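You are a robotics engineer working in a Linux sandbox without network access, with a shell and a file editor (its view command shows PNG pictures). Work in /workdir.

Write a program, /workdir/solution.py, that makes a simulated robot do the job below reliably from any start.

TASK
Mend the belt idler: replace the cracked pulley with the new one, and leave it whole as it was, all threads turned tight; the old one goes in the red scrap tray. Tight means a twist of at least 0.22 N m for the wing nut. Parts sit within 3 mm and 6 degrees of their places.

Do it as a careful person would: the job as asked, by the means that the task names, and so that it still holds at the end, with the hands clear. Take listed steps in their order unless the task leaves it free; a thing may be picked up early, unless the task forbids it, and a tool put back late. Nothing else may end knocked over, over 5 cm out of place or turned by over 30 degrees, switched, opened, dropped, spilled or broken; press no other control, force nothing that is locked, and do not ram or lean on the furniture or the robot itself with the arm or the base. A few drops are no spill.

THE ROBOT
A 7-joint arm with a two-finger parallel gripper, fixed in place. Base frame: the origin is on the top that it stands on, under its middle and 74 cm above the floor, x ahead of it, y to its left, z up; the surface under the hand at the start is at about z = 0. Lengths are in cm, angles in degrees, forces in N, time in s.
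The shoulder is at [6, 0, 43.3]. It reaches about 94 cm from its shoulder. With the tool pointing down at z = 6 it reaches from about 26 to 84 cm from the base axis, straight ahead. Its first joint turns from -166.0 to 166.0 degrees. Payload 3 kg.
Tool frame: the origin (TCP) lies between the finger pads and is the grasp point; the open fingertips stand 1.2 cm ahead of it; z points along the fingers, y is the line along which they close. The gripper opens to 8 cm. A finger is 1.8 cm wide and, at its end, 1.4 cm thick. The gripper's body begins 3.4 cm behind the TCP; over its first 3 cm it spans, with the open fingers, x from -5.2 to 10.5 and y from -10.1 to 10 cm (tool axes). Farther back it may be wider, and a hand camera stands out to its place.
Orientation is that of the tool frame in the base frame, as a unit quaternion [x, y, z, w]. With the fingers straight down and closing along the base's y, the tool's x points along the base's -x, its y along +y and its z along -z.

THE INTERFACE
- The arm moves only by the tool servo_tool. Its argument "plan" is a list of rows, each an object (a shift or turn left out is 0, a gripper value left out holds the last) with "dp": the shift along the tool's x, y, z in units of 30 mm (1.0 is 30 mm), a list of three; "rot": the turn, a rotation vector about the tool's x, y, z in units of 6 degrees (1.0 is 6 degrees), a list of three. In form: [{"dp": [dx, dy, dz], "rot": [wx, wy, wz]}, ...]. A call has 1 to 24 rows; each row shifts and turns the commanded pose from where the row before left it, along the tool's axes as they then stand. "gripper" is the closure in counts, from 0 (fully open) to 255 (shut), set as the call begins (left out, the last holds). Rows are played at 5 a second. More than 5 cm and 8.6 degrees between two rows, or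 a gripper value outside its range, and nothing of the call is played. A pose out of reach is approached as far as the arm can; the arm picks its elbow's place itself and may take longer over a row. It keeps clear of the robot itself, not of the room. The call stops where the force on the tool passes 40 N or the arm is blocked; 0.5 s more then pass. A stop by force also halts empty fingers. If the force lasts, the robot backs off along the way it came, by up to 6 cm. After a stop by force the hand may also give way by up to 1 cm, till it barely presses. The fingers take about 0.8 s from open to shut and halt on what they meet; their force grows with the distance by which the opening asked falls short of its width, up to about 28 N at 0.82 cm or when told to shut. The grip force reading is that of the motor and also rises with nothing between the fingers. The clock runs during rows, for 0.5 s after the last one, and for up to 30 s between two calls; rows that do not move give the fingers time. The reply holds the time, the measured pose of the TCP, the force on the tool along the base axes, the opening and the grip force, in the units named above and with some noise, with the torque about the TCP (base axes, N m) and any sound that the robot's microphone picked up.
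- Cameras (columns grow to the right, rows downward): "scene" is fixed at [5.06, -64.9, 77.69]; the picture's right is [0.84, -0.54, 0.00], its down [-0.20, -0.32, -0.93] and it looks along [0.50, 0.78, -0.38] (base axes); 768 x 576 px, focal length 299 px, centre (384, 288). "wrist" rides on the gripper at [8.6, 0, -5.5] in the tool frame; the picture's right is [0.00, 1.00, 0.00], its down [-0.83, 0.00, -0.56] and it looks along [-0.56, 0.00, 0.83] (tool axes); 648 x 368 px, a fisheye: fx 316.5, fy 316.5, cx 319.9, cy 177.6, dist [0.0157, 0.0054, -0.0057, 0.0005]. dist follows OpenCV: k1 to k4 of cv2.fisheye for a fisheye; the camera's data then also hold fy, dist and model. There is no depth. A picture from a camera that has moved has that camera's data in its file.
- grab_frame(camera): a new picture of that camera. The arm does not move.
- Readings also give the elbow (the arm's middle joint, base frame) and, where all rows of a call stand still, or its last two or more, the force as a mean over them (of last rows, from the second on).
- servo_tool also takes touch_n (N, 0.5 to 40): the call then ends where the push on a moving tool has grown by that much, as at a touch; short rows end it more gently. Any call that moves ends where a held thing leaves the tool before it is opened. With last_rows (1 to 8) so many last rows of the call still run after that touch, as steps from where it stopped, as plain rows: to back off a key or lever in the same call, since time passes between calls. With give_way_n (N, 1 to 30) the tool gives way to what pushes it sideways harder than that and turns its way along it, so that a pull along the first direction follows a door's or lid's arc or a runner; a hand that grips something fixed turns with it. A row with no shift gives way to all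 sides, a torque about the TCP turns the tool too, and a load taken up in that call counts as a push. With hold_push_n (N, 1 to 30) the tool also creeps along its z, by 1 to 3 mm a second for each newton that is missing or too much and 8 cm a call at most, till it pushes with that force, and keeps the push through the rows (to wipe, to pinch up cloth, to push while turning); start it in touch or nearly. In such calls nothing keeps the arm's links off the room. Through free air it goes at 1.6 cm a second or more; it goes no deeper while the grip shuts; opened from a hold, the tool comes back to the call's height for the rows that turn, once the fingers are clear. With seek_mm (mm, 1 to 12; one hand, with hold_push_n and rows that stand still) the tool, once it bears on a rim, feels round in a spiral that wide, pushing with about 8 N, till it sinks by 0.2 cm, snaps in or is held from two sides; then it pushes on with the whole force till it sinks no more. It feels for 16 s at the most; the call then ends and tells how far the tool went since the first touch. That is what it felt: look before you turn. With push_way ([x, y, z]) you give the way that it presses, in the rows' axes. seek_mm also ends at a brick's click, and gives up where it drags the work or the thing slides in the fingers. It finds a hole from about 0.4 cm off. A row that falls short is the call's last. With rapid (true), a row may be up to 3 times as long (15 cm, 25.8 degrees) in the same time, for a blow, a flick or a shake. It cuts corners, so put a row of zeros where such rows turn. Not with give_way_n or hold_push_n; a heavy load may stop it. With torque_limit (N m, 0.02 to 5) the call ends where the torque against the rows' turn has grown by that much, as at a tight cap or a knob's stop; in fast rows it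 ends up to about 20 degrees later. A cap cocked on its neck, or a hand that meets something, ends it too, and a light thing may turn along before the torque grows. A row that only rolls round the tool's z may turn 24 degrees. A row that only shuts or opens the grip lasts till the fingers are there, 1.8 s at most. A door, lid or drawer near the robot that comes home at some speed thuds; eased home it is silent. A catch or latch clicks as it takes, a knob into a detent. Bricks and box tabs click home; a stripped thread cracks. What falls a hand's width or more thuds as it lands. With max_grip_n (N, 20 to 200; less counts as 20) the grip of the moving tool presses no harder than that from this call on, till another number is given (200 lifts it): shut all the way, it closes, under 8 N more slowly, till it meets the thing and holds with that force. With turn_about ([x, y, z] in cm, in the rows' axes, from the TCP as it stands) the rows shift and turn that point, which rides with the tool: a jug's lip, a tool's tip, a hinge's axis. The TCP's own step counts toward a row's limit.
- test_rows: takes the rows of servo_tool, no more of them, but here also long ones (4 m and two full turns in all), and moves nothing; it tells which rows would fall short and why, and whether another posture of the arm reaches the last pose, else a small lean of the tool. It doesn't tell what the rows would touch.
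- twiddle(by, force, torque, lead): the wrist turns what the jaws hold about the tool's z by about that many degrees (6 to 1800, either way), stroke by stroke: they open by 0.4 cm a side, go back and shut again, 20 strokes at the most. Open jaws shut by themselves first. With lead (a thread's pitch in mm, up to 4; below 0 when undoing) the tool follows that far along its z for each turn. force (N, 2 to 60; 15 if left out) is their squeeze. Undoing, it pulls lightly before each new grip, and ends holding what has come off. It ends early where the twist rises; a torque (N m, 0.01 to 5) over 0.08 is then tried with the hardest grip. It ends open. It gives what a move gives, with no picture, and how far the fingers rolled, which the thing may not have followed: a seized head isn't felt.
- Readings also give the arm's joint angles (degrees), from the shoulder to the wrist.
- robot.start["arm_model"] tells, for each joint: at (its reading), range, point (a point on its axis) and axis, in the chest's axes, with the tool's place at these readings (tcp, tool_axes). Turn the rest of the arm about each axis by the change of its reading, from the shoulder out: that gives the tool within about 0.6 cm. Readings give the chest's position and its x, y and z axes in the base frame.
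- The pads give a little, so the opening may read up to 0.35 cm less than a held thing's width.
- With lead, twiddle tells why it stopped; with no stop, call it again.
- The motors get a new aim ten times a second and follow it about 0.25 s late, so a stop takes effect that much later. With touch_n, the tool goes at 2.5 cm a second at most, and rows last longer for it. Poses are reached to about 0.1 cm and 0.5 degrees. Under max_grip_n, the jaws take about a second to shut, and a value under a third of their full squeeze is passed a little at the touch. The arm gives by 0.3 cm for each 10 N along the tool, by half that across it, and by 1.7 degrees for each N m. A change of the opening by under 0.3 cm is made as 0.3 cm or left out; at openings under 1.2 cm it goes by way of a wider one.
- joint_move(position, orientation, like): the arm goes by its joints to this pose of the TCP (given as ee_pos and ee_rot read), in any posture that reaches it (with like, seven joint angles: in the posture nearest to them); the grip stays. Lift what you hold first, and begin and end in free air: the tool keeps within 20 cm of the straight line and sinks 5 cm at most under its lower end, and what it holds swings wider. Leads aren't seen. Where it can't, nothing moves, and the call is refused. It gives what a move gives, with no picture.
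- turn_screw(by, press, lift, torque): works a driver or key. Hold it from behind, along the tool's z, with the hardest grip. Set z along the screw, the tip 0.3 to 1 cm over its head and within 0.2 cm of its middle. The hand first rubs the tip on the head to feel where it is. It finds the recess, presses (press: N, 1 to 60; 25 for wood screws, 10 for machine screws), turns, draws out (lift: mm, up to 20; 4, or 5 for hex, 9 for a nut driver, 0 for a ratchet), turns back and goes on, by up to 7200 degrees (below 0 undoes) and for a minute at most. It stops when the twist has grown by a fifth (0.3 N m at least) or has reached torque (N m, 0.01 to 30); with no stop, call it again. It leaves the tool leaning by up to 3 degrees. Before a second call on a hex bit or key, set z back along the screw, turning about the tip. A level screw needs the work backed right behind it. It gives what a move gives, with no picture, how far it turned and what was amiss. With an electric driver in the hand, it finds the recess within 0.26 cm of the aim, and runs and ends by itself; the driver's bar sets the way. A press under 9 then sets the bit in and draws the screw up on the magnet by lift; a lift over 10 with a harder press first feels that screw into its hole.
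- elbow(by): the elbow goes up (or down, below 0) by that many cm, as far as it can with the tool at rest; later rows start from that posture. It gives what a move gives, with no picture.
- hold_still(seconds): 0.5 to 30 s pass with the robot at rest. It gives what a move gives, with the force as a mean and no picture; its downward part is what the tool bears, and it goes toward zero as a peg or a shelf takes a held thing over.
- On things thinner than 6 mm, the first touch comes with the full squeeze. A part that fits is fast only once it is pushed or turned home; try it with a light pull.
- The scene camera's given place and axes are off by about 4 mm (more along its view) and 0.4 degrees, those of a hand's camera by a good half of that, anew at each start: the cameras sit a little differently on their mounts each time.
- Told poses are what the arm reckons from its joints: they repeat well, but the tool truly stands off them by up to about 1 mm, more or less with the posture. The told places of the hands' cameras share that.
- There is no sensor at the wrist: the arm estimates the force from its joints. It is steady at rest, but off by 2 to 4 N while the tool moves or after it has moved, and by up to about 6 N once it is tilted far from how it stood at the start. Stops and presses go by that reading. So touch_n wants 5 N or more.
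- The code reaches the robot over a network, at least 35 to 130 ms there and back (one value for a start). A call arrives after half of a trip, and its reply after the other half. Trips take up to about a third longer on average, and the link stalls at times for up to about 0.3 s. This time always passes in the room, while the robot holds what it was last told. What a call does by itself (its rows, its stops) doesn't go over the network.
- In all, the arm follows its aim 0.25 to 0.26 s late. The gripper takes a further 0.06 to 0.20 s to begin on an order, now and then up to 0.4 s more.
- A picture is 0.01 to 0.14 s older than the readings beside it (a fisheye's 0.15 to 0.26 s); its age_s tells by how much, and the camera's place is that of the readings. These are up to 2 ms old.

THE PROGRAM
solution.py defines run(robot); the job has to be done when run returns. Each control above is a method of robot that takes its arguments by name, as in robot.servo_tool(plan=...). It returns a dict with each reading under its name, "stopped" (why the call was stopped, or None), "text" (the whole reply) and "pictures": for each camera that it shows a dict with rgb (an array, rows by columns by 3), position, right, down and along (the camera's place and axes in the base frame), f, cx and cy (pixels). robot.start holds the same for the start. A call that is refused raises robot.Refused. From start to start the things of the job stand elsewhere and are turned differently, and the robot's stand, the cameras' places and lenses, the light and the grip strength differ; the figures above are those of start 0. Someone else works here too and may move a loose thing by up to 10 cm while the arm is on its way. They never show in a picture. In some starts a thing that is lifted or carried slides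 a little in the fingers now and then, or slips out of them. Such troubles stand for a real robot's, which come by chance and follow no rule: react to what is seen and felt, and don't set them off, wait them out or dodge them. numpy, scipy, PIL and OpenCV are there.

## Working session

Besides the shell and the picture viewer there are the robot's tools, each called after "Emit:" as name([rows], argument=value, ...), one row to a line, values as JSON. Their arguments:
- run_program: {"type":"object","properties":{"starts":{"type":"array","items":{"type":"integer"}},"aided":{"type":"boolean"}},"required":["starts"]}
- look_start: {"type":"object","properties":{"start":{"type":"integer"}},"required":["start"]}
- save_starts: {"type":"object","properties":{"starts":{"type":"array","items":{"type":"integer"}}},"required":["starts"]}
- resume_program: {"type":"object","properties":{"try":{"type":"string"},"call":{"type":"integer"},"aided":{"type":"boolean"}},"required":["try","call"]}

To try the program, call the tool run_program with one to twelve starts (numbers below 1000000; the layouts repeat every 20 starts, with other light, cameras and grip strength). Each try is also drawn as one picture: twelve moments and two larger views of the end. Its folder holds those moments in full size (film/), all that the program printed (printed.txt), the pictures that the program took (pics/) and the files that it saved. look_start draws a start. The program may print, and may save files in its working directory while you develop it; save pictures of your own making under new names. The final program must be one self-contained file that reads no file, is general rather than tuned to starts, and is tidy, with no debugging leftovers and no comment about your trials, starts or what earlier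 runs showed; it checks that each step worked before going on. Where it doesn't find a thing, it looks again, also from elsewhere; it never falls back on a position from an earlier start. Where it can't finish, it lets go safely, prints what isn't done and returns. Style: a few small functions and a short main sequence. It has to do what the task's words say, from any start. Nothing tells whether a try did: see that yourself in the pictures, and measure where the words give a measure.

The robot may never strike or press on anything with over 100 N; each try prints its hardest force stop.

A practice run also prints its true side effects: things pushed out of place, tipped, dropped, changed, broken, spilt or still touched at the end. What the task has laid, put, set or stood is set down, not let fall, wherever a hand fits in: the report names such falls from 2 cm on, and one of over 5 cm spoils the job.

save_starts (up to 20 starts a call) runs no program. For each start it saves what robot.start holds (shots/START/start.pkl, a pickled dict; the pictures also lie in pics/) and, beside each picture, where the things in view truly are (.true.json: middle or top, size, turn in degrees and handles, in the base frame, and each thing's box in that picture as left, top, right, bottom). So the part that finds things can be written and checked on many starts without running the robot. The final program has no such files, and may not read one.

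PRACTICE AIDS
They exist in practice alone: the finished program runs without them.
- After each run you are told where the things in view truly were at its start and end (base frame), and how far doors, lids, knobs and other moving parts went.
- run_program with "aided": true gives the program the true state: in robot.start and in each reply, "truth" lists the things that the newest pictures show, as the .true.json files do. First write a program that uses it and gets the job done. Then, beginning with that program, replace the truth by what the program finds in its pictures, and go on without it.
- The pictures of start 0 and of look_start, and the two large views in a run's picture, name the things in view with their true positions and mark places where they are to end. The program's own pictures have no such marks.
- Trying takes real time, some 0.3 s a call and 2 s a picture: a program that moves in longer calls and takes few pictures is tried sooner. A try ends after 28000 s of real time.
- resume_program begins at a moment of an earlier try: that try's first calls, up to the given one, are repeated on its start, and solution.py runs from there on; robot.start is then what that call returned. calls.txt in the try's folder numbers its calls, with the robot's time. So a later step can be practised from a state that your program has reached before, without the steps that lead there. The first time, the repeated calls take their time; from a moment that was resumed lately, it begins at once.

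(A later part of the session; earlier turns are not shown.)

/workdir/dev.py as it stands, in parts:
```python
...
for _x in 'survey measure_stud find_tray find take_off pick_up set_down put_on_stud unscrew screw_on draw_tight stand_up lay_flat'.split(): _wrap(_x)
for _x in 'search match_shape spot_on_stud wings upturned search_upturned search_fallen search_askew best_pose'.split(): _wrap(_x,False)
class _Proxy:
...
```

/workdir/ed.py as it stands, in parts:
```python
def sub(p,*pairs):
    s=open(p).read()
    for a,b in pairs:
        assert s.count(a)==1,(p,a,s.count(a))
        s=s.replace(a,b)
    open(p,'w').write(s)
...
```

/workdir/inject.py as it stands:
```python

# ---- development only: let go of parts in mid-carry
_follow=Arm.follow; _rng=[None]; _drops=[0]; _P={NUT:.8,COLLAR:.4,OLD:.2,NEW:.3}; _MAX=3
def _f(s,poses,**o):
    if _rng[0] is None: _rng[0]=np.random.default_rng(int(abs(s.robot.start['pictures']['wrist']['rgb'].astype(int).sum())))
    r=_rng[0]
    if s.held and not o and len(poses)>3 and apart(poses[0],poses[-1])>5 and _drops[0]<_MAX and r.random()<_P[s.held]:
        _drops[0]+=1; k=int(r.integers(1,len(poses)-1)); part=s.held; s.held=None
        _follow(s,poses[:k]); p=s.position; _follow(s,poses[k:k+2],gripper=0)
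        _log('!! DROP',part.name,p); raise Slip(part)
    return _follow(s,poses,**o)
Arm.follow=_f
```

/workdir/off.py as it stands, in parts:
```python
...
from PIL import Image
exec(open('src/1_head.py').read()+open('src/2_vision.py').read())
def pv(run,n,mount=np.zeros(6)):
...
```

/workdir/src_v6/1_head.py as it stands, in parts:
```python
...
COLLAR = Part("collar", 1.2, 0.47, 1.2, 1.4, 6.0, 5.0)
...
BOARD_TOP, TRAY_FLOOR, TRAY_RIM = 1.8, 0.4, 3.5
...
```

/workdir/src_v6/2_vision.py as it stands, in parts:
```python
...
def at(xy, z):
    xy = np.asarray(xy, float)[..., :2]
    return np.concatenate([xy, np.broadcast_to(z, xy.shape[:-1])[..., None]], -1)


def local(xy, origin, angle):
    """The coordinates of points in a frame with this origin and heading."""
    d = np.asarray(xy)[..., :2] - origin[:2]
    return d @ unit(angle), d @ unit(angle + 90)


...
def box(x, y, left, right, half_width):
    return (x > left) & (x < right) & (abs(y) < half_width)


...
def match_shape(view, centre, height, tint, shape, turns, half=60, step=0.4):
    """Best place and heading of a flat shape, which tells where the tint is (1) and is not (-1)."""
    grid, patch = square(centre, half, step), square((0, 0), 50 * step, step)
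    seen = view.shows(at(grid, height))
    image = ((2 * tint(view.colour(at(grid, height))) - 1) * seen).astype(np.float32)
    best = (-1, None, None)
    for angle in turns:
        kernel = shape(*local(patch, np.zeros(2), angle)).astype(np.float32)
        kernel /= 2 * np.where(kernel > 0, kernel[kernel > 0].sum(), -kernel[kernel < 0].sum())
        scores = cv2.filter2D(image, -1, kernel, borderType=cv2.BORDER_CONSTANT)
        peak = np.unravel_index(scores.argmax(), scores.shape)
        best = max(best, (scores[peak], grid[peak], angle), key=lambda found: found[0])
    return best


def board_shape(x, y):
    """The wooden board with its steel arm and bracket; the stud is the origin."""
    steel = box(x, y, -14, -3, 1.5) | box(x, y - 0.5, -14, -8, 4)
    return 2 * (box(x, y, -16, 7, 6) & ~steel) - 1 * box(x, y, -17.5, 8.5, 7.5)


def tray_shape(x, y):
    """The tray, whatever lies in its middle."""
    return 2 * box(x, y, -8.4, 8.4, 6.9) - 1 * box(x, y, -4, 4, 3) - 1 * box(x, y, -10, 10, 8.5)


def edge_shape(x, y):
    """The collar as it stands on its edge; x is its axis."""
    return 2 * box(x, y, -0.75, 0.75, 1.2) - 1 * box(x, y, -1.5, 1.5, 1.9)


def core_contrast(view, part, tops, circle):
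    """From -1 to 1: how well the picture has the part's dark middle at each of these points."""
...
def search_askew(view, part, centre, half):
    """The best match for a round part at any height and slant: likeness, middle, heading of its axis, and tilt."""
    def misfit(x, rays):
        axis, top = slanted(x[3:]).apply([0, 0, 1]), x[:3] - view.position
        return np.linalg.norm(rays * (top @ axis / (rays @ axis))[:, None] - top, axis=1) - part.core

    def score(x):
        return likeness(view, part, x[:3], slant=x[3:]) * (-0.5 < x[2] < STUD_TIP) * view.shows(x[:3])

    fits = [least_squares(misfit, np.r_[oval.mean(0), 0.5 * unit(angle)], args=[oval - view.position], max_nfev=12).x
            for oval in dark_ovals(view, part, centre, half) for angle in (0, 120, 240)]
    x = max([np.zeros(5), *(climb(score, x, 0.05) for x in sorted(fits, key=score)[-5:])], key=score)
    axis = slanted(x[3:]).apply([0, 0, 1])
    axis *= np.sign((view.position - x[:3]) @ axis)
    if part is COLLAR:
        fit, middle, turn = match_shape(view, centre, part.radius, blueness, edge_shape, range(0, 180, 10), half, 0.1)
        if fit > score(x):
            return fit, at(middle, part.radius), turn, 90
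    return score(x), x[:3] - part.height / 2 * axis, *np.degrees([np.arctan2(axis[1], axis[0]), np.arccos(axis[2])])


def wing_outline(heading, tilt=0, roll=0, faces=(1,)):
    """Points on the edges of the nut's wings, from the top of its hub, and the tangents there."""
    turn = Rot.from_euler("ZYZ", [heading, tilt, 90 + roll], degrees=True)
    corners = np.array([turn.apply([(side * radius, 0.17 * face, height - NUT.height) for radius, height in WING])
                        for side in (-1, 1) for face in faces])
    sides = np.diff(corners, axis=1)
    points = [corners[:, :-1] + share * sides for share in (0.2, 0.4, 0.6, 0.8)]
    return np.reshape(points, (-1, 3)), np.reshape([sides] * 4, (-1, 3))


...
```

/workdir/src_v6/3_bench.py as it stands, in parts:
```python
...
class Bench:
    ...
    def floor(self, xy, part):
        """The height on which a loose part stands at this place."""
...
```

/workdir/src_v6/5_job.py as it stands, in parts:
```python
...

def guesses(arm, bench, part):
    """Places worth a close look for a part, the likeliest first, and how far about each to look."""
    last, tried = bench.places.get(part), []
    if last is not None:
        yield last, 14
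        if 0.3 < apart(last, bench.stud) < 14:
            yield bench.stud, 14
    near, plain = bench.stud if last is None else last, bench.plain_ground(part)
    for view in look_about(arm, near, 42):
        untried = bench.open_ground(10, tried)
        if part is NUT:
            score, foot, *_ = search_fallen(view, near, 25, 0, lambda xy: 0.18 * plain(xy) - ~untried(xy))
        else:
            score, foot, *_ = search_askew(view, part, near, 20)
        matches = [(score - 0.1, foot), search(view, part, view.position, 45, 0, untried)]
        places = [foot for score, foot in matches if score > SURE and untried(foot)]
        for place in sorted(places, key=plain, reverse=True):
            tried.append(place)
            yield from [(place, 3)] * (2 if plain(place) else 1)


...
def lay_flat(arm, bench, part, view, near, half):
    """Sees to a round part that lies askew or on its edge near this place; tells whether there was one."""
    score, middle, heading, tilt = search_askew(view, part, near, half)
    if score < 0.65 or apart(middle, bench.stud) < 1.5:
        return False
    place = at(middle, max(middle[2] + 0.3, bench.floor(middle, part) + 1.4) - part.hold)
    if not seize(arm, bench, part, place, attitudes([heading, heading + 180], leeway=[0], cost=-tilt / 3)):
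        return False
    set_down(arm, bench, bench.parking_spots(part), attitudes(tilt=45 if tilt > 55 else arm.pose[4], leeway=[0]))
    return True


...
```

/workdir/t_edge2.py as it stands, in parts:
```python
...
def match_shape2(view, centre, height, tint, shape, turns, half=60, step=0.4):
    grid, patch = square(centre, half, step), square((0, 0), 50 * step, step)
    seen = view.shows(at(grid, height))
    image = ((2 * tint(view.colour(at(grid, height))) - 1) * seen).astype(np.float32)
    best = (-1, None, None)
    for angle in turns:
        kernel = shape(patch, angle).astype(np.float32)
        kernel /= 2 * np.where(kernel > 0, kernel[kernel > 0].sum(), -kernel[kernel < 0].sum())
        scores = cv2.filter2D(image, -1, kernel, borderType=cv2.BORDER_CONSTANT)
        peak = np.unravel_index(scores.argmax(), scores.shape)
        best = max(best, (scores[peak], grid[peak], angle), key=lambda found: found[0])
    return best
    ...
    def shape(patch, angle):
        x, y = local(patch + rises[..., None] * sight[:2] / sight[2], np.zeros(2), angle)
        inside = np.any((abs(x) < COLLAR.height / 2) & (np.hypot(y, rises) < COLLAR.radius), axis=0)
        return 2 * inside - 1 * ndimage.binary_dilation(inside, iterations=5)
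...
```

```bash
cd /workdir && grep -n "DROP" runs/074_start913/log.txt; awk '/DROP/{c++} c>=1' runs/074_start913/log.txt | grep -v "= search\|= match_shape\|joint" | tail -n +1 | cut -c1-200 | head -120
```

```text
53: !! DROP wing nut [60.19 26.95 11.  ]
84: !! DROP wing nut [57.72 33.74  6.15]
232: !! DROP wing nut [55.79 29.82 11.2 ]
 !! DROP wing nut [60.19 26.95 11.  ]
 !! set_down Slip the wing nut slipped out of the fingers
> find(wing nut) #129
 = best_pose(wing nut,([63.74, 27.93, 0.0]),5.80,((0,0,0.00))) -> [63.74, 27.93, 1.4, 180.0, -15.0]
 = wings(v15,[61.72, 27.35, 1.8]) -> (0.35,138)
 > stand_up(v15,[63.74, 27.93, 0.0]) #135
  = wings(v15,[61.89, 26.33, 1.2],180) -> (0.19,105)
  = wings(v15,[61.89, 26.33, 1.2]) -> (0.12,66)
  = upturned(v15,[61.89, 26.33, 1.2],0.20) -> False
 = stand_up -> False
 > stand_up(v15,[61.72, 27.35, 1.8]) #135
  = wings(v15,[62.84, 27.39, 3.0],180) -> (0.04,66)
  = wings(v15,[62.84, 27.39, 3.0]) -> (0.33,141)
  = upturned(v15,[62.84, 27.39, 3.0],0.20) -> False
 = stand_up -> False
= find -> ([61.72, 27.35, 1.8],v15)
> pick_up(wing nut,[61.72, 27.35, 1.8],v15) #135
 = wings(v15,[61.72, 27.35, 1.8]) -> (0.35,138)
 = best_pose(wing nut,([61.72, 27.35, 1.8]),5.80,((0,0,0.00))) -> [61.72, 27.35, 3.2, 15.0, 15.0]
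 . servo {'gripper': 255} t 220.0 [61.8, 27.36, 3.22] F [0.3, -0.3, 1.5] T 0.05 op 1.63 j3 -24.3  []
> set_down(arr) #147
 = best_pose(wing nut,arr,2.93,((0,15.00,0.00))) -> [54.53, 38.48, 1.4, 60.0, 15.0]
 !! DROP wing nut [57.72 33.74  6.15]
 !! set_down Slip the wing nut slipped out of the fingers
> find(wing nut) #151
 = best_pose(wing nut,([55.65, 36.95, 0.0]),5.80,((0,0,0.00))) -> [55.65, 36.95, 1.4, -60.0, 0.0]
 = wings(v17,[57.7, 33.81, 0.0]) -> (0.37,24)
 > stand_up(v17,[55.65, 36.95, 0.0]) #157
  = best_pose(wing nut,([56.82, 33.1, 0.15]),5.80,((313.09,-20,-12))) -> [56.82, 33.1, 1.55, 75.0, 15.0]
  . servo {'touch_n': 7} t 248.8 [56.89, 33.1, 3.13] F [1.1, 0.3, 2.0] T -0.08 op 5.79 j3 -20.4  ['stopped in row 19: the force on the tool changed by as much ']
  . servo {'touch_n': 7} t 250.0 [56.9, 33.1, 3.08] F [1.0, 1.7, 1.9] T -0.03 op 5.79 j3 -20.6  ['stopped in row 3: the force on the tool changed by as much a']
 = stand_up -> False
 > stand_up(v17,[57.7, 33.81, 0.0]) #168
  = best_pose(wing nut,([56.82, 33.1, 0.15]),5.80,((313.01,-20,-12))) -> [56.82, 33.1, 1.55, 45.0, 15.0]
  . servo {'touch_n': 7} t 262.8 [56.89, 33.05, 3.27] F [0.9, 1.6, 1.8] T 0.11 op 5.79 j3 -21.3  ['stopped in row 21: the force on the tool changed by as much ']
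  . servo {'touch_n': 7} t 264.0 [56.85, 33.08, 3.23] F [-1.3, 2.5, 2.0] T -0.02 op 5.76 j3 -21.4  ['stopped in row 3: the force on the tool changed by as much a']
 = stand_up -> False
= find -> ([57.7, 33.81, 0.0],v17)
> pick_up(wing nut,[57.7, 33.81, 0.0],v17) #179
 = wings(v17,[57.7, 33.81, 0.0]) -> (0.37,24)
 = best_pose(wing nut,([57.7, 33.81, 0.0]),5.80,((0,0,0.00))) -> [57.7, 33.81, 1.4, 90.0, 30.0]
 . servo {'gripper': 255} t 277.7 [57.7, 33.84, 1.52] F [1.3, 1.4, 6.0] T -0.07 op 4.13 j3 -22.5  []
> set_down(arr) #190
 = best_pose(wing nut,arr,5.43,((0,30.00,0.00))) -> [54.53, 37.48, 1.4, 90.0, 30.0]
 . servo {'touch_n': 7} t 288.4 [54.55, 37.55, 1.53] F [1.1, 1.5, 0.6] T 0.02 op 4.13 j3 -21.3  ['stopped in row 3: the force on the tool changed by as much a']
> find(wing nut) #197
 = best_pose(wing nut,([54.53, 37.48, 0.0]),5.80,((0,0,0.00))) -> [54.53, 37.48, 1.4, -60.0, 0.0]
 = wings(v19,[54.55, 37.56, 0.0]) -> (0.38,18)
 > stand_up(v19,[54.53, 37.48, 0.0]) #204
  = wings(v19,[54.24, 38.08, 1.2],180) -> (-0.01,48)
  = wings(v19,[54.24, 38.08, 1.2]) -> (0.31,18)
  = upturned(v19,[54.24, 38.08, 1.2],0.20) -> False
 = stand_up -> False
= find -> ([54.55, 37.56, 0.0],v19)
> find(collar) #204
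 = spot_on_stud(v20,collar) -> [56.53, 25.98, 6.08]
= find -> ([56.53, 25.98, 6.08],v20)
> take_off(collar,[56.53, 25.98, 6.08],v20) #209
 . servo {'gripper': 255} t 318.9 [56.5, 25.99, 7.43] F [0.8, 0.9, 1.2] T -0.05 op 2.3 j3 -23.6  []
> set_down(arr) #218
 = best_pose(collar,arr,3.60,((0,0.00,0.00))) -> [69.03, 26.98, 1.4, 165.0, 0.0]
 . servo {'touch_n': 7} t 335.1 [69.01, 27.0, 1.4] F [-0.2, 0.6, 1.1] T -0.16 op 2.3 j3 3.0  ['stopped in row 3: the force on the tool changed by as much a']
> find(collar) #225
 = best_pose(collar,([69.03, 26.98, 0.0]),5.00,((0,0,0.00))) -> [69.03, 26.98, 1.4, 165.0, 0.0]
= find -> ([69.06, 26.96, 0.0],v21)
> find_tray() #232
> find(cracked pulley) #238
 = spot_on_stud(v23,cracked pulley) -> [56.53, 25.98, 3.4]
= find -> ([56.53, 25.98, 3.4],v23)
> take_off(cracked pulley,[56.53, 25.98, 3.4],v23) #244
 . servo {'gripper': 255} t 378.1 [56.5, 25.99, 5.4] F [-0.3, 0.8, 0.5] T 0.07 op 5.31 j3 -1.5  []
> set_down(arr,((0,0.00,0.00))) #253
 = best_pose(cracked pulley,arr,6.61,((0,0.00,0.00))) -> [84.08, 18.6, 2.4, 45.0, -15.0]
 . servo {'touch_n': 7} t 394.8 [84.0, 18.77, 2.44] F [0.5, 0.8, 1.1] T -0.16 op 5.31 j3 14.3  ['stopped in row 24: the force on the tool changed by as much ']
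> find_tray() #261
> find(cracked pulley) #267
 = best_pose(cracked pulley,([84.08, 18.6, 0.4]),8.00,((0,0,0.00))) -> [79.93, 17.61, 2.4, 135.0, 0.0]
= find -> ([83.92, 18.55, 0.4],v26)
> find(new pulley) #275
 = best_pose(new pulley,([57.29, 10.0, 0.0]),8.00,((0,0,0.00))) -> [57.29, 10.0, 2.0, 135.0, 0.0]
= find -> ([57.27, 10.08, 0.0],v27)
> pick_up(new pulley,[57.27, 10.08, 0.0],v27) #280
 = best_pose(new pulley,([57.27, 10.08, 0.0]),8.00,((0,0,0.00))) -> [57.27, 10.08, 2.0, 135.0, 0.0]
 . servo {'gripper': 255} t 441.6 [57.28, 10.09, 2.04] F [0.3, 1.0, 2.3] T 0.03 op 5.31 j3 0.7  []
> put_on_stud() #294
 . servo {'touch_n': 7} t 462.1 [56.5, 25.93, 5.46] F [1.1, 1.6, 0.7] T 0.06 op 5.31 j3 -20.6  ['stopped in row 20: the force on the tool changed by as much ']
> find(new pulley) #305
 = spot_on_stud(v29,new pulley) -> [56.53, 25.98, 3.4]
= find -> ([56.53, 25.98, 3.4],v29)
> find(collar) #310
 = best_pose(collar,([69.06, 26.96, 0.0]),5.00,((0,0,0.00))) -> [69.06, 26.96, 1.4, 165.0, 0.0]
= find -> ([69.05, 26.97, 0.0],v30)
> pick_up(collar,[69.05, 26.97, 0.0],v30) #315
 = best_pose(collar,([69.05, 26.97, 0.0]),5.00,((0,0,0.00))) -> [69.05, 26.97, 1.4, 165.0, 0.0]
 . servo {'gripper': 255} t 492.4 [69.09, 27.05, 1.42] F [0.1, 1.9, -0.2] T 0.1 op 2.3 j3 2.7  []
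> put_on_stud() #330
 . servo {'touch_n': 7} t 506.8 [56.48, 25.99, 9.6] F [0.5, 0.4, 1.5] T -0.15 op 2.3 j3 -25.4  ['stopped in row 11: the force on the tool changed by as much ']
 . servo {'hold_push_n': 10, 'seek_mm': 5} t 514.4 [56.32, 25.89, 7.43] F [-0.8, 0.5, 1.3] T 0.02 op 2.3 j3 -22.3  ['the tool went since the first touch: [-0.14, -0.1, -0.03]', 'stopped in row 3: it s
> find(collar) #341
 = spot_on_stud(v32,collar) -> [56.53, 25.98, 6.0]
= find -> ([56.53, 25.98, 6.0],v32)
> find(wing nut) #347
 = best_pose(wing nut,([54.55, 37.56, 0.0]),5.80,((0,0,0.00))) -> [54.55, 37.56, 1.4, -60.0, 0.0]
 = wings(v33,[54.57, 37.55, 0.0]) -> (0.36,18)
 > stand_up(v33,[54.55, 37.56, 0.0]) #352
  = wings(v33,[54.25, 38.08, 1.2],180) -> (-0.01,48)
  = wings(v33,[54.25, 38.08, 1.2]) -> (0.29,18)
  = upturned(v33,[54.25, 38.08, 1.2],0.20) -> False
 = stand_up -> False
= find -> ([54.57, 37.55, 0.0],v33)
> pick_up(wing nut,[54.57, 37.55, 0.0],v33) #352
 = wings(v33,[54.57, 37.55, 0.0]) -> (0.36,18)
 = best_pose(wing nut,([54.57, 37.55, 0.0]),5.80,((0,0,0.00))) -> [54.57, 37.55, 1.4, 38.0, 15.0]
 . servo {'gripper': 255} t 548.5 [54.54, 37.59, 1.44] F [0.0, 1.7, 0.2] T -0.13 op 1.63 j3 -18.3  []
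> put_on_stud() #369
 . servo {} t 549.8 [54.57, 37.57, 5.11] F [0.1, 0.9, 0.1] T -0.18 op 0.0 j3 -19.2  ['stopped in row 4: the held thing left the tool; the commande']
 !! put_on_stud Slip the wing nut slipped out of the fingers
> find(wing nut) #371
 = best_pose(wing nut,([54.56, 37.56, 0.0]),5.80,((0,0,0.00))) -> [54.56, 37.56, 1.4, -60.0, 0.0]
 = wings(v35,[54.58, 37.46, 0.0]) -> (0.36,15)
```

```bash
cd /workdir && tail -n +228 runs/074_start913/log.txt | grep -v "= match_shape\|joint" | cut -c1-200 | head -90; for s in 902 916; do echo; echo == $s; n=$(grep -n DROP runs/074_start$s/log.txt | tail -1 | cut -d: -f1); tail -n +$n runs/074_start$s/log.txt | grep -v "= match_shape\|joint" | cut -c1-200 | head -45; done
```

```text
 = best_pose(wing nut,([54.58, 37.46, 0.0]),5.80,((0,0,0.00))) -> [54.58, 37.46, 1.4, 35.0, 15.0]
 = search(v36,wing nut,[54.58, 37.46, 0.0],1.50,0.00) -> (0.69,[54.55, 37.45, 0.0])
 . servo {'gripper': 255} t 578.7 [54.51, 37.43, 1.41] F [-0.1, 2.2, 1.7] T 0.07 op 1.63 j3 -18.1  []
> put_on_stud() #391
 !! DROP wing nut [55.79 29.82 11.2 ]
 !! put_on_stud Slip the wing nut slipped out of the fingers
> find(wing nut) #394
 = spot_on_stud(v37,wing nut) -> None
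 = search(v37,wing nut,[56.46, 26.02, 5.9],14,0) -> (0.74,[56.72, 29.99, 0.0])
 = search(v37,wing nut,[56.46, 26.02, 5.9],14,1.80) -> (0.78,[55.8, 29.58, 1.8])
 = search(v37,wing nut,[56.53, 25.98],2.70,5.90) -> (0.29,[53.58, 28.66, 5.9])
 = wings(v37,[55.8, 29.58, 1.8]) -> (0.36,168)
= find -> ([55.8, 29.58, 1.8],v37)
> pick_up(wing nut,[55.8, 29.58, 1.8],v37) #399
 = wings(v37,[55.8, 29.58, 1.8]) -> (0.36,168)
 = best_pose(wing nut,([55.8, 29.58, 1.8]),5.80,((0,0,0.00))) -> [55.8, 29.58, 3.2, -75.0, 0.0]
 = search(v38,wing nut,[55.8, 29.58, 1.8],1.50,1.80) -> (0.91,[55.8, 29.53, 1.8])
 . servo {'touch_n': 7} t 598.6 [55.87, 29.57, 5.07] F [0.9, 0.9, 0.1] T 0.02 op 5.79 j3 -31.8  ['stopped in row 13: the force on the tool changed by as much ']
 . servo {'touch_n': 7} t 599.7 [55.85, 29.54, 5.08] F [1.7, 0.6, 1.6] T 0.14 op 5.79 j3 -31.8  ['stopped in row 3: the force on the tool changed by as much a']
 !! pick_up Trouble something is in the way of the wing nut
> find(wing nut) #409
 = best_pose(wing nut,([55.8, 29.58, 1.8]),5.80,((0,0,0.00))) -> [55.8, 29.58, 3.2, 105.0, 0.0]
 = search(v39,wing nut,[55.8, 29.58, 1.8],14,0) -> (0.57,[51.17, 22.44, 0.0])
 = search(v39,wing nut,[55.8, 29.58, 1.8],14,1.80) -> (0.45,[44.31, 23.34, 1.8])
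 = search(v39,wing nut,[56.53, 25.98],2.70,5.90) -> (0.30,[56.59, 26.45, 5.9])
 = search(v39,wing nut,[51.17, 22.44, 0.0],2.50,1.80) -> (0.42,[53.14, 22.27, 1.8])
 > stand_up(v39,[55.8, 29.58, 1.8]) #417
  = search_fallen(v39,[55.8, 29.58, 1.8],2,1.80) -> (0.56,[56.61, 28.96, 1.8],319.52,90)
  = search(v39,wing nut,[55.8, 29.58, 1.8],2,3.00) -> (0.37,[56.09, 27.95, 3.0])
  = wings(v39,[56.09, 27.95, 3.0],180) -> (-0.12,12)
  = wings(v39,[56.09, 27.95, 3.0]) -> (-0.09,27)
  = upturned(v39,[56.09, 27.95, 3.0],0.20) -> False
  = search_upturned(v39,[55.8, 29.58, 1.8],2,1.80) -> (0,None,None,180)
 = stand_up -> False
 = spot_on_stud(v40,wing nut) -> None
 = search(v40,wing nut,[56.53, 25.98],14,0) -> (0.75,[56.73, 29.97, 0.0])
 = search(v40,wing nut,[56.53, 25.98],14,1.80) -> (0.80,[55.8, 29.57, 1.8])
 = search(v40,wing nut,[56.53, 25.98],2.70,5.90) -> (0.31,[53.52, 28.67, 5.9])
 = wings(v40,[55.8, 29.57, 1.8]) -> (0.32,171)
= find -> ([55.8, 29.57, 1.8],v40)
> pick_up(wing nut,[55.8, 29.57, 1.8],v40) #422
 = wings(v40,[55.8, 29.57, 1.8]) -> (0.32,171)
 = best_pose(wing nut,([55.8, 29.57, 1.8]),5.80,((0,0,0.00))) -> [55.8, 29.57, 3.2, 105.0, -15.0]
 = search(v41,wing nut,[55.8, 29.57, 1.8],1.50,1.80) -> (0.08,[56.62, 28.4, 1.8])
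 !! pick_up Trouble the wing nut has moved
> find(wing nut) #428
 = best_pose(wing nut,([55.8, 29.57, 1.8]),5.80,((0,0,0.00))) -> [55.8, 29.57, 3.2, 105.0, -15.0]
 = search(v42,wing nut,[55.8, 29.57, 1.8],14,0) -> (0.51,[50.79, 28.81, 0.0])
 = search(v42,wing nut,[55.8, 29.57, 1.8],14,1.80) -> (0.47,[44.47, 23.23, 1.8])
 = search(v42,wing nut,[56.53, 25.98],2.70,5.90) -> (0.38,[56.25, 26.89, 5.9])
 = search(v42,wing nut,[50.79, 28.81, 0.0],2.50,1.80) -> (0.40,[52.0, 27.74, 1.8])
 > stand_up(v42,[55.8, 29.57, 1.8]) #434
  = search_fallen(v42,[55.8, 29.57, 1.8],2,1.80) -> (0.56,[54.51, 29.4, 1.8],253.07,90)
  = search(v42,wing nut,[55.8, 29.57, 1.8],2,3.00) -> (0.42,[55.56, 29.38, 3.0])
  = wings(v42,[55.56, 29.38, 3.0],180) -> (0.06,27)
  = wings(v42,[55.56, 29.38, 3.0]) -> (0.13,90)
  = upturned(v42,[55.56, 29.38, 3.0],0.20) -> False
  = search_upturned(v42,[55.8, 29.57, 1.8],2,1.80) -> (0,None,None,180)
 = stand_up -> False
 = spot_on_stud(v43,wing nut) -> None
 = search(v43,wing nut,[56.53, 25.98],14,0) -> (0.78,[56.72, 29.99, 0.0])
 = search(v43,wing nut,[56.53, 25.98],14,1.80) -> (0.82,[55.79, 29.58, 1.8])
 = search(v43,wing nut,[56.53, 25.98],2.70,5.90) -> (0.33,[53.53, 28.66, 5.9])
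 = wings(v43,[55.79, 29.58, 1.8]) -> (0.36,168)
= find -> ([55.79, 29.58, 1.8],v43)
> pick_up(wing nut,[55.79, 29.58, 1.8],v43) #439
 = wings(v43,[55.79, 29.58, 1.8]) -> (0.36,168)
 = best_pose(wing nut,([55.79, 29.58, 1.8]),5.80,((0,0,0.00))) -> [55.79, 29.58, 3.2, -75.0, 15.0]
 = search(v44,wing nut,[55.79, 29.58, 1.8],1.50,1.80) -> (0.82,[55.82, 29.6, 1.8])
 . servo {'touch_n': 7} t 654.6 [55.85, 29.71, 4.8] F [1.5, 3.4, 0.9] T -0.13 op 5.76 j3 -19.6  ['stopped in row 14: the force on the tool changed by as much ']
 . servo {'touch_n': 7} t 655.8 [55.9, 29.66, 4.72] F [0.7, 3.6, 0.5] T -0.26 op 5.76 j3 -19.5  ['stopped in row 3: the force on the tool changed by as much a']
 !! pick_up Trouble something is in the way of the wing nut
> find(wing nut) #453
 = best_pose(wing nut,([55.79, 29.58, 1.8]),5.80,((0,0,0.00))) -> [55.79, 29.58, 3.2, -75.0, -15.0]
 . elbow {'by': 20} t 660.7 [55.76, 29.54, 12.51] F [0.5, 0.3, 0.0] T -0.28 op 5.79 j3 -24.5  ['out of reach, approached as far as the arm can: row 1']
 = search(v45,wing nut,[55.79, 29.58, 1.8],14,0) -> (0.65,[56.21, 28.17, 0.0])
 = search(v45,wing nut,[55.79, 29.58, 1.8],14,1.80) -> (0.89,[55.82, 29.53, 1.8])
 = search(v45,wing nut,[56.53, 25.98],2.70,5.90) -> (0.27,[56.6, 28.41, 5.9])
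 = wings(v45,[55.82, 29.53, 1.8]) -> (0.43,168)
 > stand_up(v45,[55.79, 29.58, 1.8]) #461
  = search_fallen(v45,[55.79, 29.58, 1.8],2,1.80) -> (0.60,[57.23, 29.44, 1.8],270.23,90)
  = search(v45,wing nut,[55.79, 29.58, 1.8],2,3.00) -> (0.85,[55.57, 30.41, 3.0])
  = wings(v45,[55.57, 30.41, 3.0],180) -> (0.03,162)
  = wings(v45,[55.57, 30.41, 3.0]) -> (0.38,168)
  = upturned(v45,[55.57, 30.41, 3.0],0.20) -> False
  = search_upturned(v45,[55.79, 29.58, 1.8],2,1.80) -> (0,None,None,180)
 = stand_up -> False
= find -> ([55.82, 29.53, 1.8],v45)
> pick_up(wing nut,[55.82, 29.53, 1.8],v45) #461
 = wings(v45,[55.82, 29.53, 1.8]) -> (0.43,168)

== 902
 !! DROP wing nut [ 47.42 -18.8    8.98]
 !! set_down Slip the wing nut slipped out of the fingers
> find(wing nut) #150
 = best_pose(wing nut,([45.32, -21.35, 0.0]),5.80,((0,0,0.00))) -> [45.32, -21.35, 1.4, 45.0, 0.0]
 = search(v16,wing nut,[45.32, -21.35, 0.0],14,0) -> (0.60,[45.46, -12.77, 0.0])
 = search(v16,wing nut,[45.32, -21.35, 0.0],14,1.80) -> (0.56,[46.9, -16.44, 1.8])
 = search(v16,wing nut,[45.46, -12.77, 0.0],2.50,1.80) -> (0.57,[45.61, -15.26, 1.8])
 = wings(v16,[45.61, -15.26, 1.8]) -> (0.17,123)
 > stand_up(v16,[45.32, -21.35, 0.0]) #156
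  = search_fallen(v16,[45.32, -21.35, 0.0],2,0) -> (0.73,[47.74, -20.68, 0.0],-2.64,90)
  = best_pose(wing nut,([47.94, -20.69, 0.15]),5.80,((177.36,-20,-12))) -> [47.94, -20.69, 1.55, 45.0, -15.0]
  . servo {'touch_n': 7} t 248.4 [47.96, -20.65, 2.89] F [-0.2, -0.4, 2.2] T 0.06 op 5.8 j3 4.7  ['stopped in row 19: the force on the tool changed by as much ']
  . servo {'touch_n': 7} t 249.6 [47.99, -20.69, 2.89] F [0.0, -0.4, 2.3] T 0.11 op 5.8 j3 4.7  ['stopped in row 3: the force on the tool changed by as much a']
 = stand_up -> False
 = spot_on_stud(v17,wing nut) -> None
 = search(v17,wing nut,[51.31, -14.45],14,0) -> (0.65,[48.25, -21.25, 0.0])
 = search(v17,wing nut,[51.31, -14.45],14,1.80) -> (0.63,[47.99, -19.89, 1.8])
 = search(v17,wing nut,[51.31, -14.45],2.70,5.90) -> (0.25,[51.66, -14.25, 5.9])
 = wings(v17,[48.25, -21.25, 0.0]) -> (0.21,156)
= find -> ([48.25, -21.25, 0.0],v17)
> pick_up(wing nut,[48.25, -21.25, 0.0],v17) #170
 = wings(v17,[48.25, -21.25, 0.0]) -> (0.21,156)
 = best_pose(wing nut,([48.25, -21.25, 0.0]),5.80,((0,0,0.00))) -> [48.25, -21.25, 1.4, -135.0, 15.0]
 = search(v18,wing nut,[48.25, -21.25, 0.0],1.50,0.00) -> (0.31,[48.1, -21.13, 0.0])
 . servo {'touch_n': 7} t 275.1 [48.12, -21.18, 2.82] F [-0.2, -0.9, 2.3] T 0.04 op 5.8 j3 -28.2  ['stopped in row 15: the force on the tool changed by as much ']
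 . servo {'touch_n': 7} t 276.2 [48.15, -21.19, 2.81] F [0.5, -1.2, 2.3] T 0.01 op 5.8 j3 -28.3  ['stopped in row 3: the force on the tool changed by as much a']
 !! pick_up Trouble something is in the way of the wing nut
> find(wing nut) #183
 = best_pose(wing nut,([48.25, -21.25, 0.0]),5.80,((0,0,0.00))) -> [48.25, -21.25, 1.4, -105.0, 15.0]
 = search(v19,wing nut,[48.25, -21.25, 0.0],14,0) -> (0.56,[45.03, -13.31, 0.0])
 = search(v19,wing nut,[48.25, -21.25, 0.0],14,1.80) -> (0.54,[48.54, -20.69, 1.8])
 = search(v19,wing nut,[45.03, -13.31, 0.0],2.50,1.80) -> (0.45,[46.38, -14.37, 1.8])
 > stand_up(v19,[48.25, -21.25, 0.0]) #190
  = search_fallen(v19,[48.25, -21.25, 0.0],2,0) -> (0.49,[48.61, -18.66, 0.0],162.31,90)
  = search(v19,wing nut,[48.25, -21.25, 0.0],2,1.20) -> (0.52,[48.47, -20.91, 1.2])
  = wings(v19,[48.47, -20.91, 1.2],180) -> (0.09,0)
  = wings(v19,[48.47, -20.91, 1.2]) -> (0.16,153)
  = upturned(v19,[48.47, -20.91, 1.2],0.20) -> False
  = search_upturned(v19,[48.25, -21.25, 0.0],2,0) -> (0,None,None,180)
 = stand_up -> False
 = spot_on_stud(v20,wing nut) -> None
 = search(v20,wing nut,[51.31, -14.45],14,0) -> (0.67,[48.27, -21.18, 0.0])
 = search(v20,wing nut,[51.31, -14.45],14,1.80) -> (0.67,[47.98, -19.87, 1.8])
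 = search(v20,wing nut,[51.31, -14.45],2.70,5.90) -> (0.24,[51.6, -14.18, 5.9])
 = wings(v20,[48.27, -21.18, 0.0]) -> (0.22,156)

== 916
 !! DROP new pulley [41.79 -9.67  8.37]
 !! put_on_stud Slip the new pulley slipped out of the fingers
> find(new pulley) #230
 = best_pose(new pulley,([45.09, -11.76, 1.8]),8.00,((0,0,0.00))) -> [45.09, -11.76, 3.8, 15.0, -15.0]
 . elbow {'by': 20} t 370.7 [45.26, -11.73, 13.17] F [-1.1, 1.5, 0.2] T -0.04 op 7.99 j3 40.4  ['out of reach, approached as far as the arm can: row 1']
 . elbow {'by': 20} t 372.3 [45.26, -11.73, 13.17] F [-1.1, 1.5, 0.3] T -0.04 op 7.99 j3 40.4  ['out of reach, approached as far as the arm can: row 1']
 . elbow {'by': 20} t 373.8 [45.26, -11.73, 13.17] F [-1.1, 1.5, 0.2] T -0.04 op 7.99 j3 40.4  ['out of reach, approached as far as the arm can: row 1']
 . elbow {'by': 20} t 375.4 [45.26, -11.73, 13.17] F [-1.1, 1.5, 0.2] T -0.04 op 7.99 j3 40.4  ['out of reach, approached as far as the arm can: row 1']
 = search(v24,new pulley,[45.09, -11.76, 1.8],14,0) -> (0.27,[54.03, 2.11, 0.0])
 = search(v24,new pulley,[45.09, -11.76, 1.8],14,1.80) -> (0.25,[47.4, -3.11, 1.8])
 > lay_flat(new pulley,v24,[45.09, -11.76, 1.8],14) #240
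  = search_askew(v24,new pulley,[45.09, -11.76, 1.8],14) -> (0.50,[58.35, -25.54, 4.37],120.56,147.99)
 = lay_flat -> False
 = spot_on_stud(v25,new pulley) -> None
 = search(v25,new pulley,[54.81, -18.01],14,0) -> (0.22,[42.91, -20.65, 0.0])
 = search(v25,new pulley,[54.81, -18.01],14,1.80) -> (0.31,[67.5, -32.34, 1.8])
 = search(v25,new pulley,[54.81, -18.01],2.70,1.80) -> (0.16,[55.32, -16.91, 1.8])
 > lay_flat(new pulley,v25,[54.81, -18.01],14) #244
  = search_askew(v25,new pulley,[54.81, -18.01],14) -> (0.00,[0.0, 0.0, -1.25],0.00,0.00)
 = lay_flat -> False
 . elbow {'by': 20} t 387.2 [54.74, -18.02, 12.98] F [0.4, -1.2, 0.8] T -0.01 op 7.99 j3 -16.8  ['out of reach, approached as far as the arm can: row 1']
 = search_askew(v26,new pulley,[45.09, -11.76, 1.8],20) -> (0.43,[50.57, -18.17, 5.21],-137.94,75.48)
 = search(v26,new pulley,[46.2, -12.35, 41.89],45,0) -> (0.33,[69.52, -34.36, 0.0])
 = search_askew(v27,new pulley,[45.09, -11.76, 1.8],20) -> (0.38,[64.32, 2.18, 2.75],-160.58,24.30)
 = search(v27,new pulley,[54.74, -14.8, 41.88],45,0) -> (0.35,[48.94, -0.17, 0.0])
 = search_askew(v28,new pulley,[45.09, -11.76, 1.8],20) -> (0.46,[51.71, -11.24, 7.31],-156.75,84.67)
 = search(v28,new pulley,[44.84, -11.92, 41.89],45,0) -> (0.34,[69.72, -34.5, 0.0])
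 = search_askew(v29,new pulley,[45.09, -11.76, 1.8],20) -> (0.52,[50.8, -11.66, 1.52],19.45,38.26)
 = search(v29,new pulley,[41.63, -32.1, 41.88],45,0) -> (0.25,[53.91, -16.98, 0.0])
 = search_askew(v30,new pulley,[45.09, -11.76, 1.8],20) -> (0.33,[59.63, -31.13, 0.47],20.20,41.20)
 = search(v30,new pulley,[43.93, -33.98, 41.94],45,0) -> (0.37,[69.5, -34.0, 0.0])
 = search_askew(v31,new pulley,[45.09, -11.76, 1.8],20) -> (0.42,[56.14, -0.97, 0.97],46.78,36.15)
 = search(v31,new pulley,[41.58, -31.97, 41.92],45,0) -> (0.38,[49.0, 0.14, 0.0])
 = search_askew(v32,new pulley,[45.09, -11.76, 1.8],20) -> (0.52,[51.42, 4.03, 6.13],-125.75,63.12)
 = search(v32,new pulley,[53.67, 6.47, 41.9],45,0) -> (0.31,[8.97, -14.61, 0.0])
 = search_askew(v33,new pulley,[45.09, -11.76, 1.8],20) -> (0.39,[63.63, -1.34, 2.14],71.01,64.59)
 = search(v33,new pulley,[56.32, 7.24, 41.95],45,0) -> (0.34,[49.41, -26.53, 0.0])
 = search_askew(v34,new pulley,[45.09, -11.76, 1.8],20) -> (0.51,[51.4, 3.4, 2.24],-137.81,59.47)
 = search(v34,new pulley,[53.38, 6.75, 41.92],45,0) -> (0.31,[69.37, -34.55, 0.0])
 = search_askew(v35,new pulley,[45.09, -11.76, 1.8],20) -> (0.13,[0.0, 0.0, -1.25],0.00,0.00)
 = search(v35,new pulley,[24.75, -44.19, 41.87],45,0) -> (0.37,[47.87, -29.87, 0.0])
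 = search_askew(v36,new pulley,[45.09, -11.76, 1.8],20) -> (0.00,[0.0, 0.0, -1.25],0.00,0.00)
 = search(v36,new pulley,[26.0, -46.79, 41.88],45,0) -> (0.37,[64.13, -40.99, 0.0])
 = search_askew(v37,new pulley,[45.09, -11.76, 1.8],20) -> (0.42,[53.8, -4.24, 3.76],45.34,27.32)
 = search(v37,new pulley,[24.72, -43.95, 41.87],45,0) -> (0.37,[48.27, -28.01, 0.0])
```

```bash
cd /workdir && cat ed.py && cat > e1.py <<'EOF'
from ed import *
sub('src/2_vision.py',
('''    """Best place and heading of a flat shape, which tells where the tint is (1) and is not (-1)."""''',
 '''    """Best place and heading of a shape, which tells where on a level plane the tint is (1) and is not (-1)."""'''),
('shape(*local(patch, np.zeros(2), angle)).astype','shape(patch, angle).astype'),
('''def board_shape(x, y):
    """The wooden board with its steel arm and bracket; the stud is the origin."""
''','''def board_shape(patch, angle):
    """The wooden board with its steel arm and bracket; the stud is the origin."""
    x, y = local(patch, (0, 0), angle)
'''),
('''def tray_shape(x, y):
    """The tray, whatever lies in its middle."""
''','''def tray_shape(patch, angle):
    """The tray, whatever lies in its middle."""
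    x, y = local(patch, (0, 0), angle)
'''),
('''def edge_shape(x, y):
    """The collar as it stands on its edge; x is its axis."""
    return 2 * box(x, y, -0.75, 0.75, 1.2) - 1 * box(x, y, -1.5, 1.5, 1.9)


''',''),
('''    if part is COLLAR:
        fit, middle, turn = match_shape(view, centre, part.radius, blueness, edge_shape, range(0, 180, 10), half, 0.1)
        if fit > score(x):
            return fit, at(middle, part.radius), turn, 90
''',''),
('''def wing_outline(''','''def search_on_edge(view, centre, half, floor):
    """The best match for the collar as it stands on its edge: likeness, middle, heading of its axis, and tilt."""
    middle = floor + COLLAR.radius
    sight = at(centre, middle) - view.position
    rises = np.linspace(-COLLAR.radius, COLLAR.radius, 25)[:, None, None]

    def silhouette(patch, angle):
        x, y = local(patch + rises[..., None] * sight[:2] / sight[2], (0, 0), angle)
        inside = np.any((abs(x) < COLLAR.height / 2) & (np.hypot(y, rises) < COLLAR.radius), axis=0)
        return 2 * inside - 1 * ndimage.binary_dilation(inside, iterations=5)

    score, xy, heading = match_shape(view, centre, middle, blueness, silhouette, range(0, 180, 10), half + 3, 0.1)
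    return score + 0.08, at(xy, middle), heading, 90


def wing_outline('''))
sub('src/5_job.py',
('''def guesses(''','''def spot_askew(view, bench, part, centre, half):
    """The best match for a round part that does not lie flat: likeness, middle, heading of its axis, and tilt."""
    match = search_askew(view, part, centre, half)
    if part is not COLLAR:
        return match
    on_edge = search_on_edge(view, centre, half, BOARD_TOP)
    for _ in range(2):
        on_edge = search_on_edge(view, on_edge[1], 3, bench.floor(on_edge[1], part))
    return max(match, on_edge, key=lambda found: found[0])


def guesses('''),
('score, foot, *_ = search_askew(view, part, near, 20)','score, foot, *_ = spot_askew(view, bench, part, near, 20)'),
('score, middle, heading, tilt = search_askew(view, part, near, half)','score, middle, heading, tilt = spot_askew(view, bench, part, near, half)'))
sub('dev.py',('search_fallen search_askew best_pose','search_fallen search_askew search_on_edge best_pose'))
EOF
python3 e1.py && python3 t_edge2.py >/dev/null; grep -n "board_shape\|tray_shape" *.py | grep -v "solution\|clean_v\|resume\|blob" | cut -c1-100 | head
```

```text
def sub(p,*pairs):
    s=open(p).read()
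    for a,b in pairs:
        assert s.count(a)==1,(p,a,s.count(a))
        s=s.replace(a,b)
    open(p,'w').write(s)
def between(p,a,b,new):
    s=open(p).read(); i=s.index(a); j=s.index(b,i) if b else len(s)
    open(p,'w').write(s[:i]+new+s[j:])
e1.py:6:('''def board_shape(x, y):
e1.py:8:''','''def board_shape(patch, angle):
e1.py:12:('''def tray_shape(x, y):
e1.py:14:''','''def tray_shape(patch, angle):
mkb.py:10:    s,c,h=max((match_shape(v,v.position,3,redness,tray_shape,range(0,180,5)) for v in view
mkres3.py:11:s,c,h=max((match_shape(v,v.position,3,redness,tray_shape,range(0,180,5)) for v in views
t10.py:8:        v=load(r,n); s2,c2,h2=match_shape(v,v.position,3,redness,tray_shape,range(0,180,5))
t10.py:11:    n,s,c,h=L[-1]; v=load(r,n); s2,c2,h2=match_shape(v,eval(c),1.5,brownness,board_shape,r
t13.py:10:    s,c,h=max((match_shape(v,v.position,3,redness,tray_shape,range(0,180,5)) for v in view
t24.py:10:    s,c,h=max((match_shape(v,v.position,3,redness,tray_shape,range(0,180,5)) for v in view
```

View /workdir/pics/c2.png

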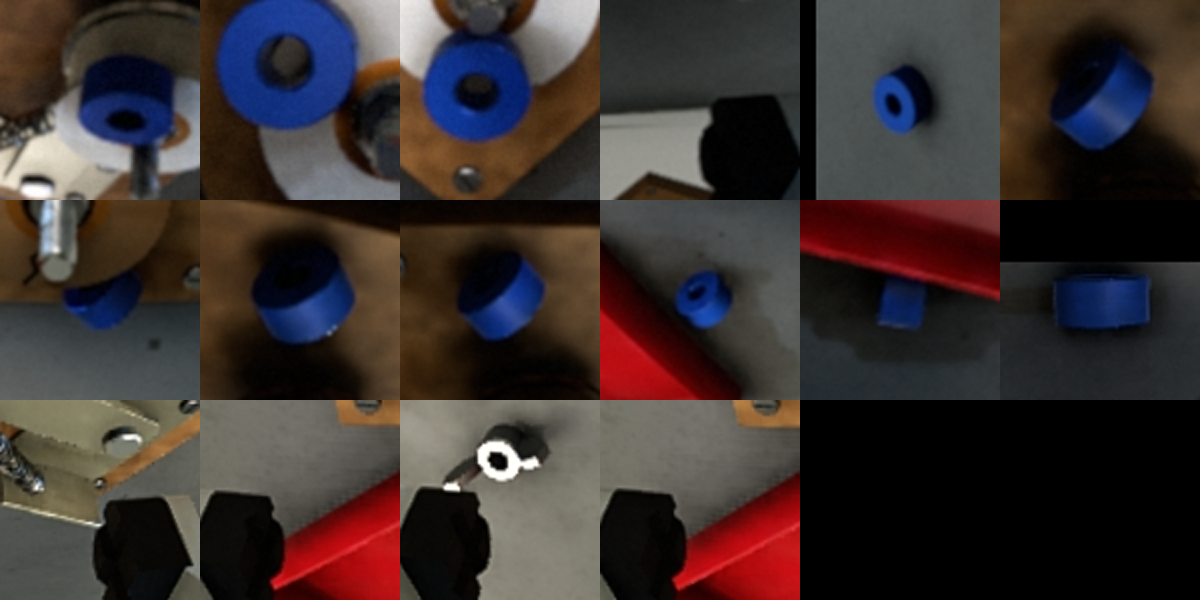

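```bash
cd /workdir && cat > e2.py <<'EOF'
from ed import *
sub('src/2_vision.py',('range(0, 180, 10), half + 3, 0.1)','range(0, 180, 10), half, 0.1)'),('return score + 0.08, at(xy, middle)','return score + 0.06, at(xy, middle)'))
sub('src/5_job.py',('search_on_edge(view, on_edge[1], 3, bench','search_on_edge(view, on_edge[1], 5, bench'),
('spot_askew(view, bench, part, near, half)\n    if score < 0.65','spot_askew(view, bench, part, near, min(half, 5 * part.radius))\n    if score < 0.65'))
EOF
python3 e2.py && sed 's/_P={NUT:.8,COLLAR:.4,OLD:.2,NEW:.3}; _MAX=3/_P={NUT:0,COLLAR:.8,OLD:0,NEW:0}; _MAX=3/' inject.py > inject_c.py && bash mk.sh dev inject_c.py && cat rep.sh
```

```text
1288 solution.py
#!/bin/bash
# troubles per run
for d in runs/$1*; do echo "== $d $(tail -1 $d/log.txt) $(cat $d/printed.txt)"; grep -n '!!\|heard\|left the\|out of reach' $d/log.txt | grep -v elbow | cut -c1-170 | head -${2:-8}; done
```

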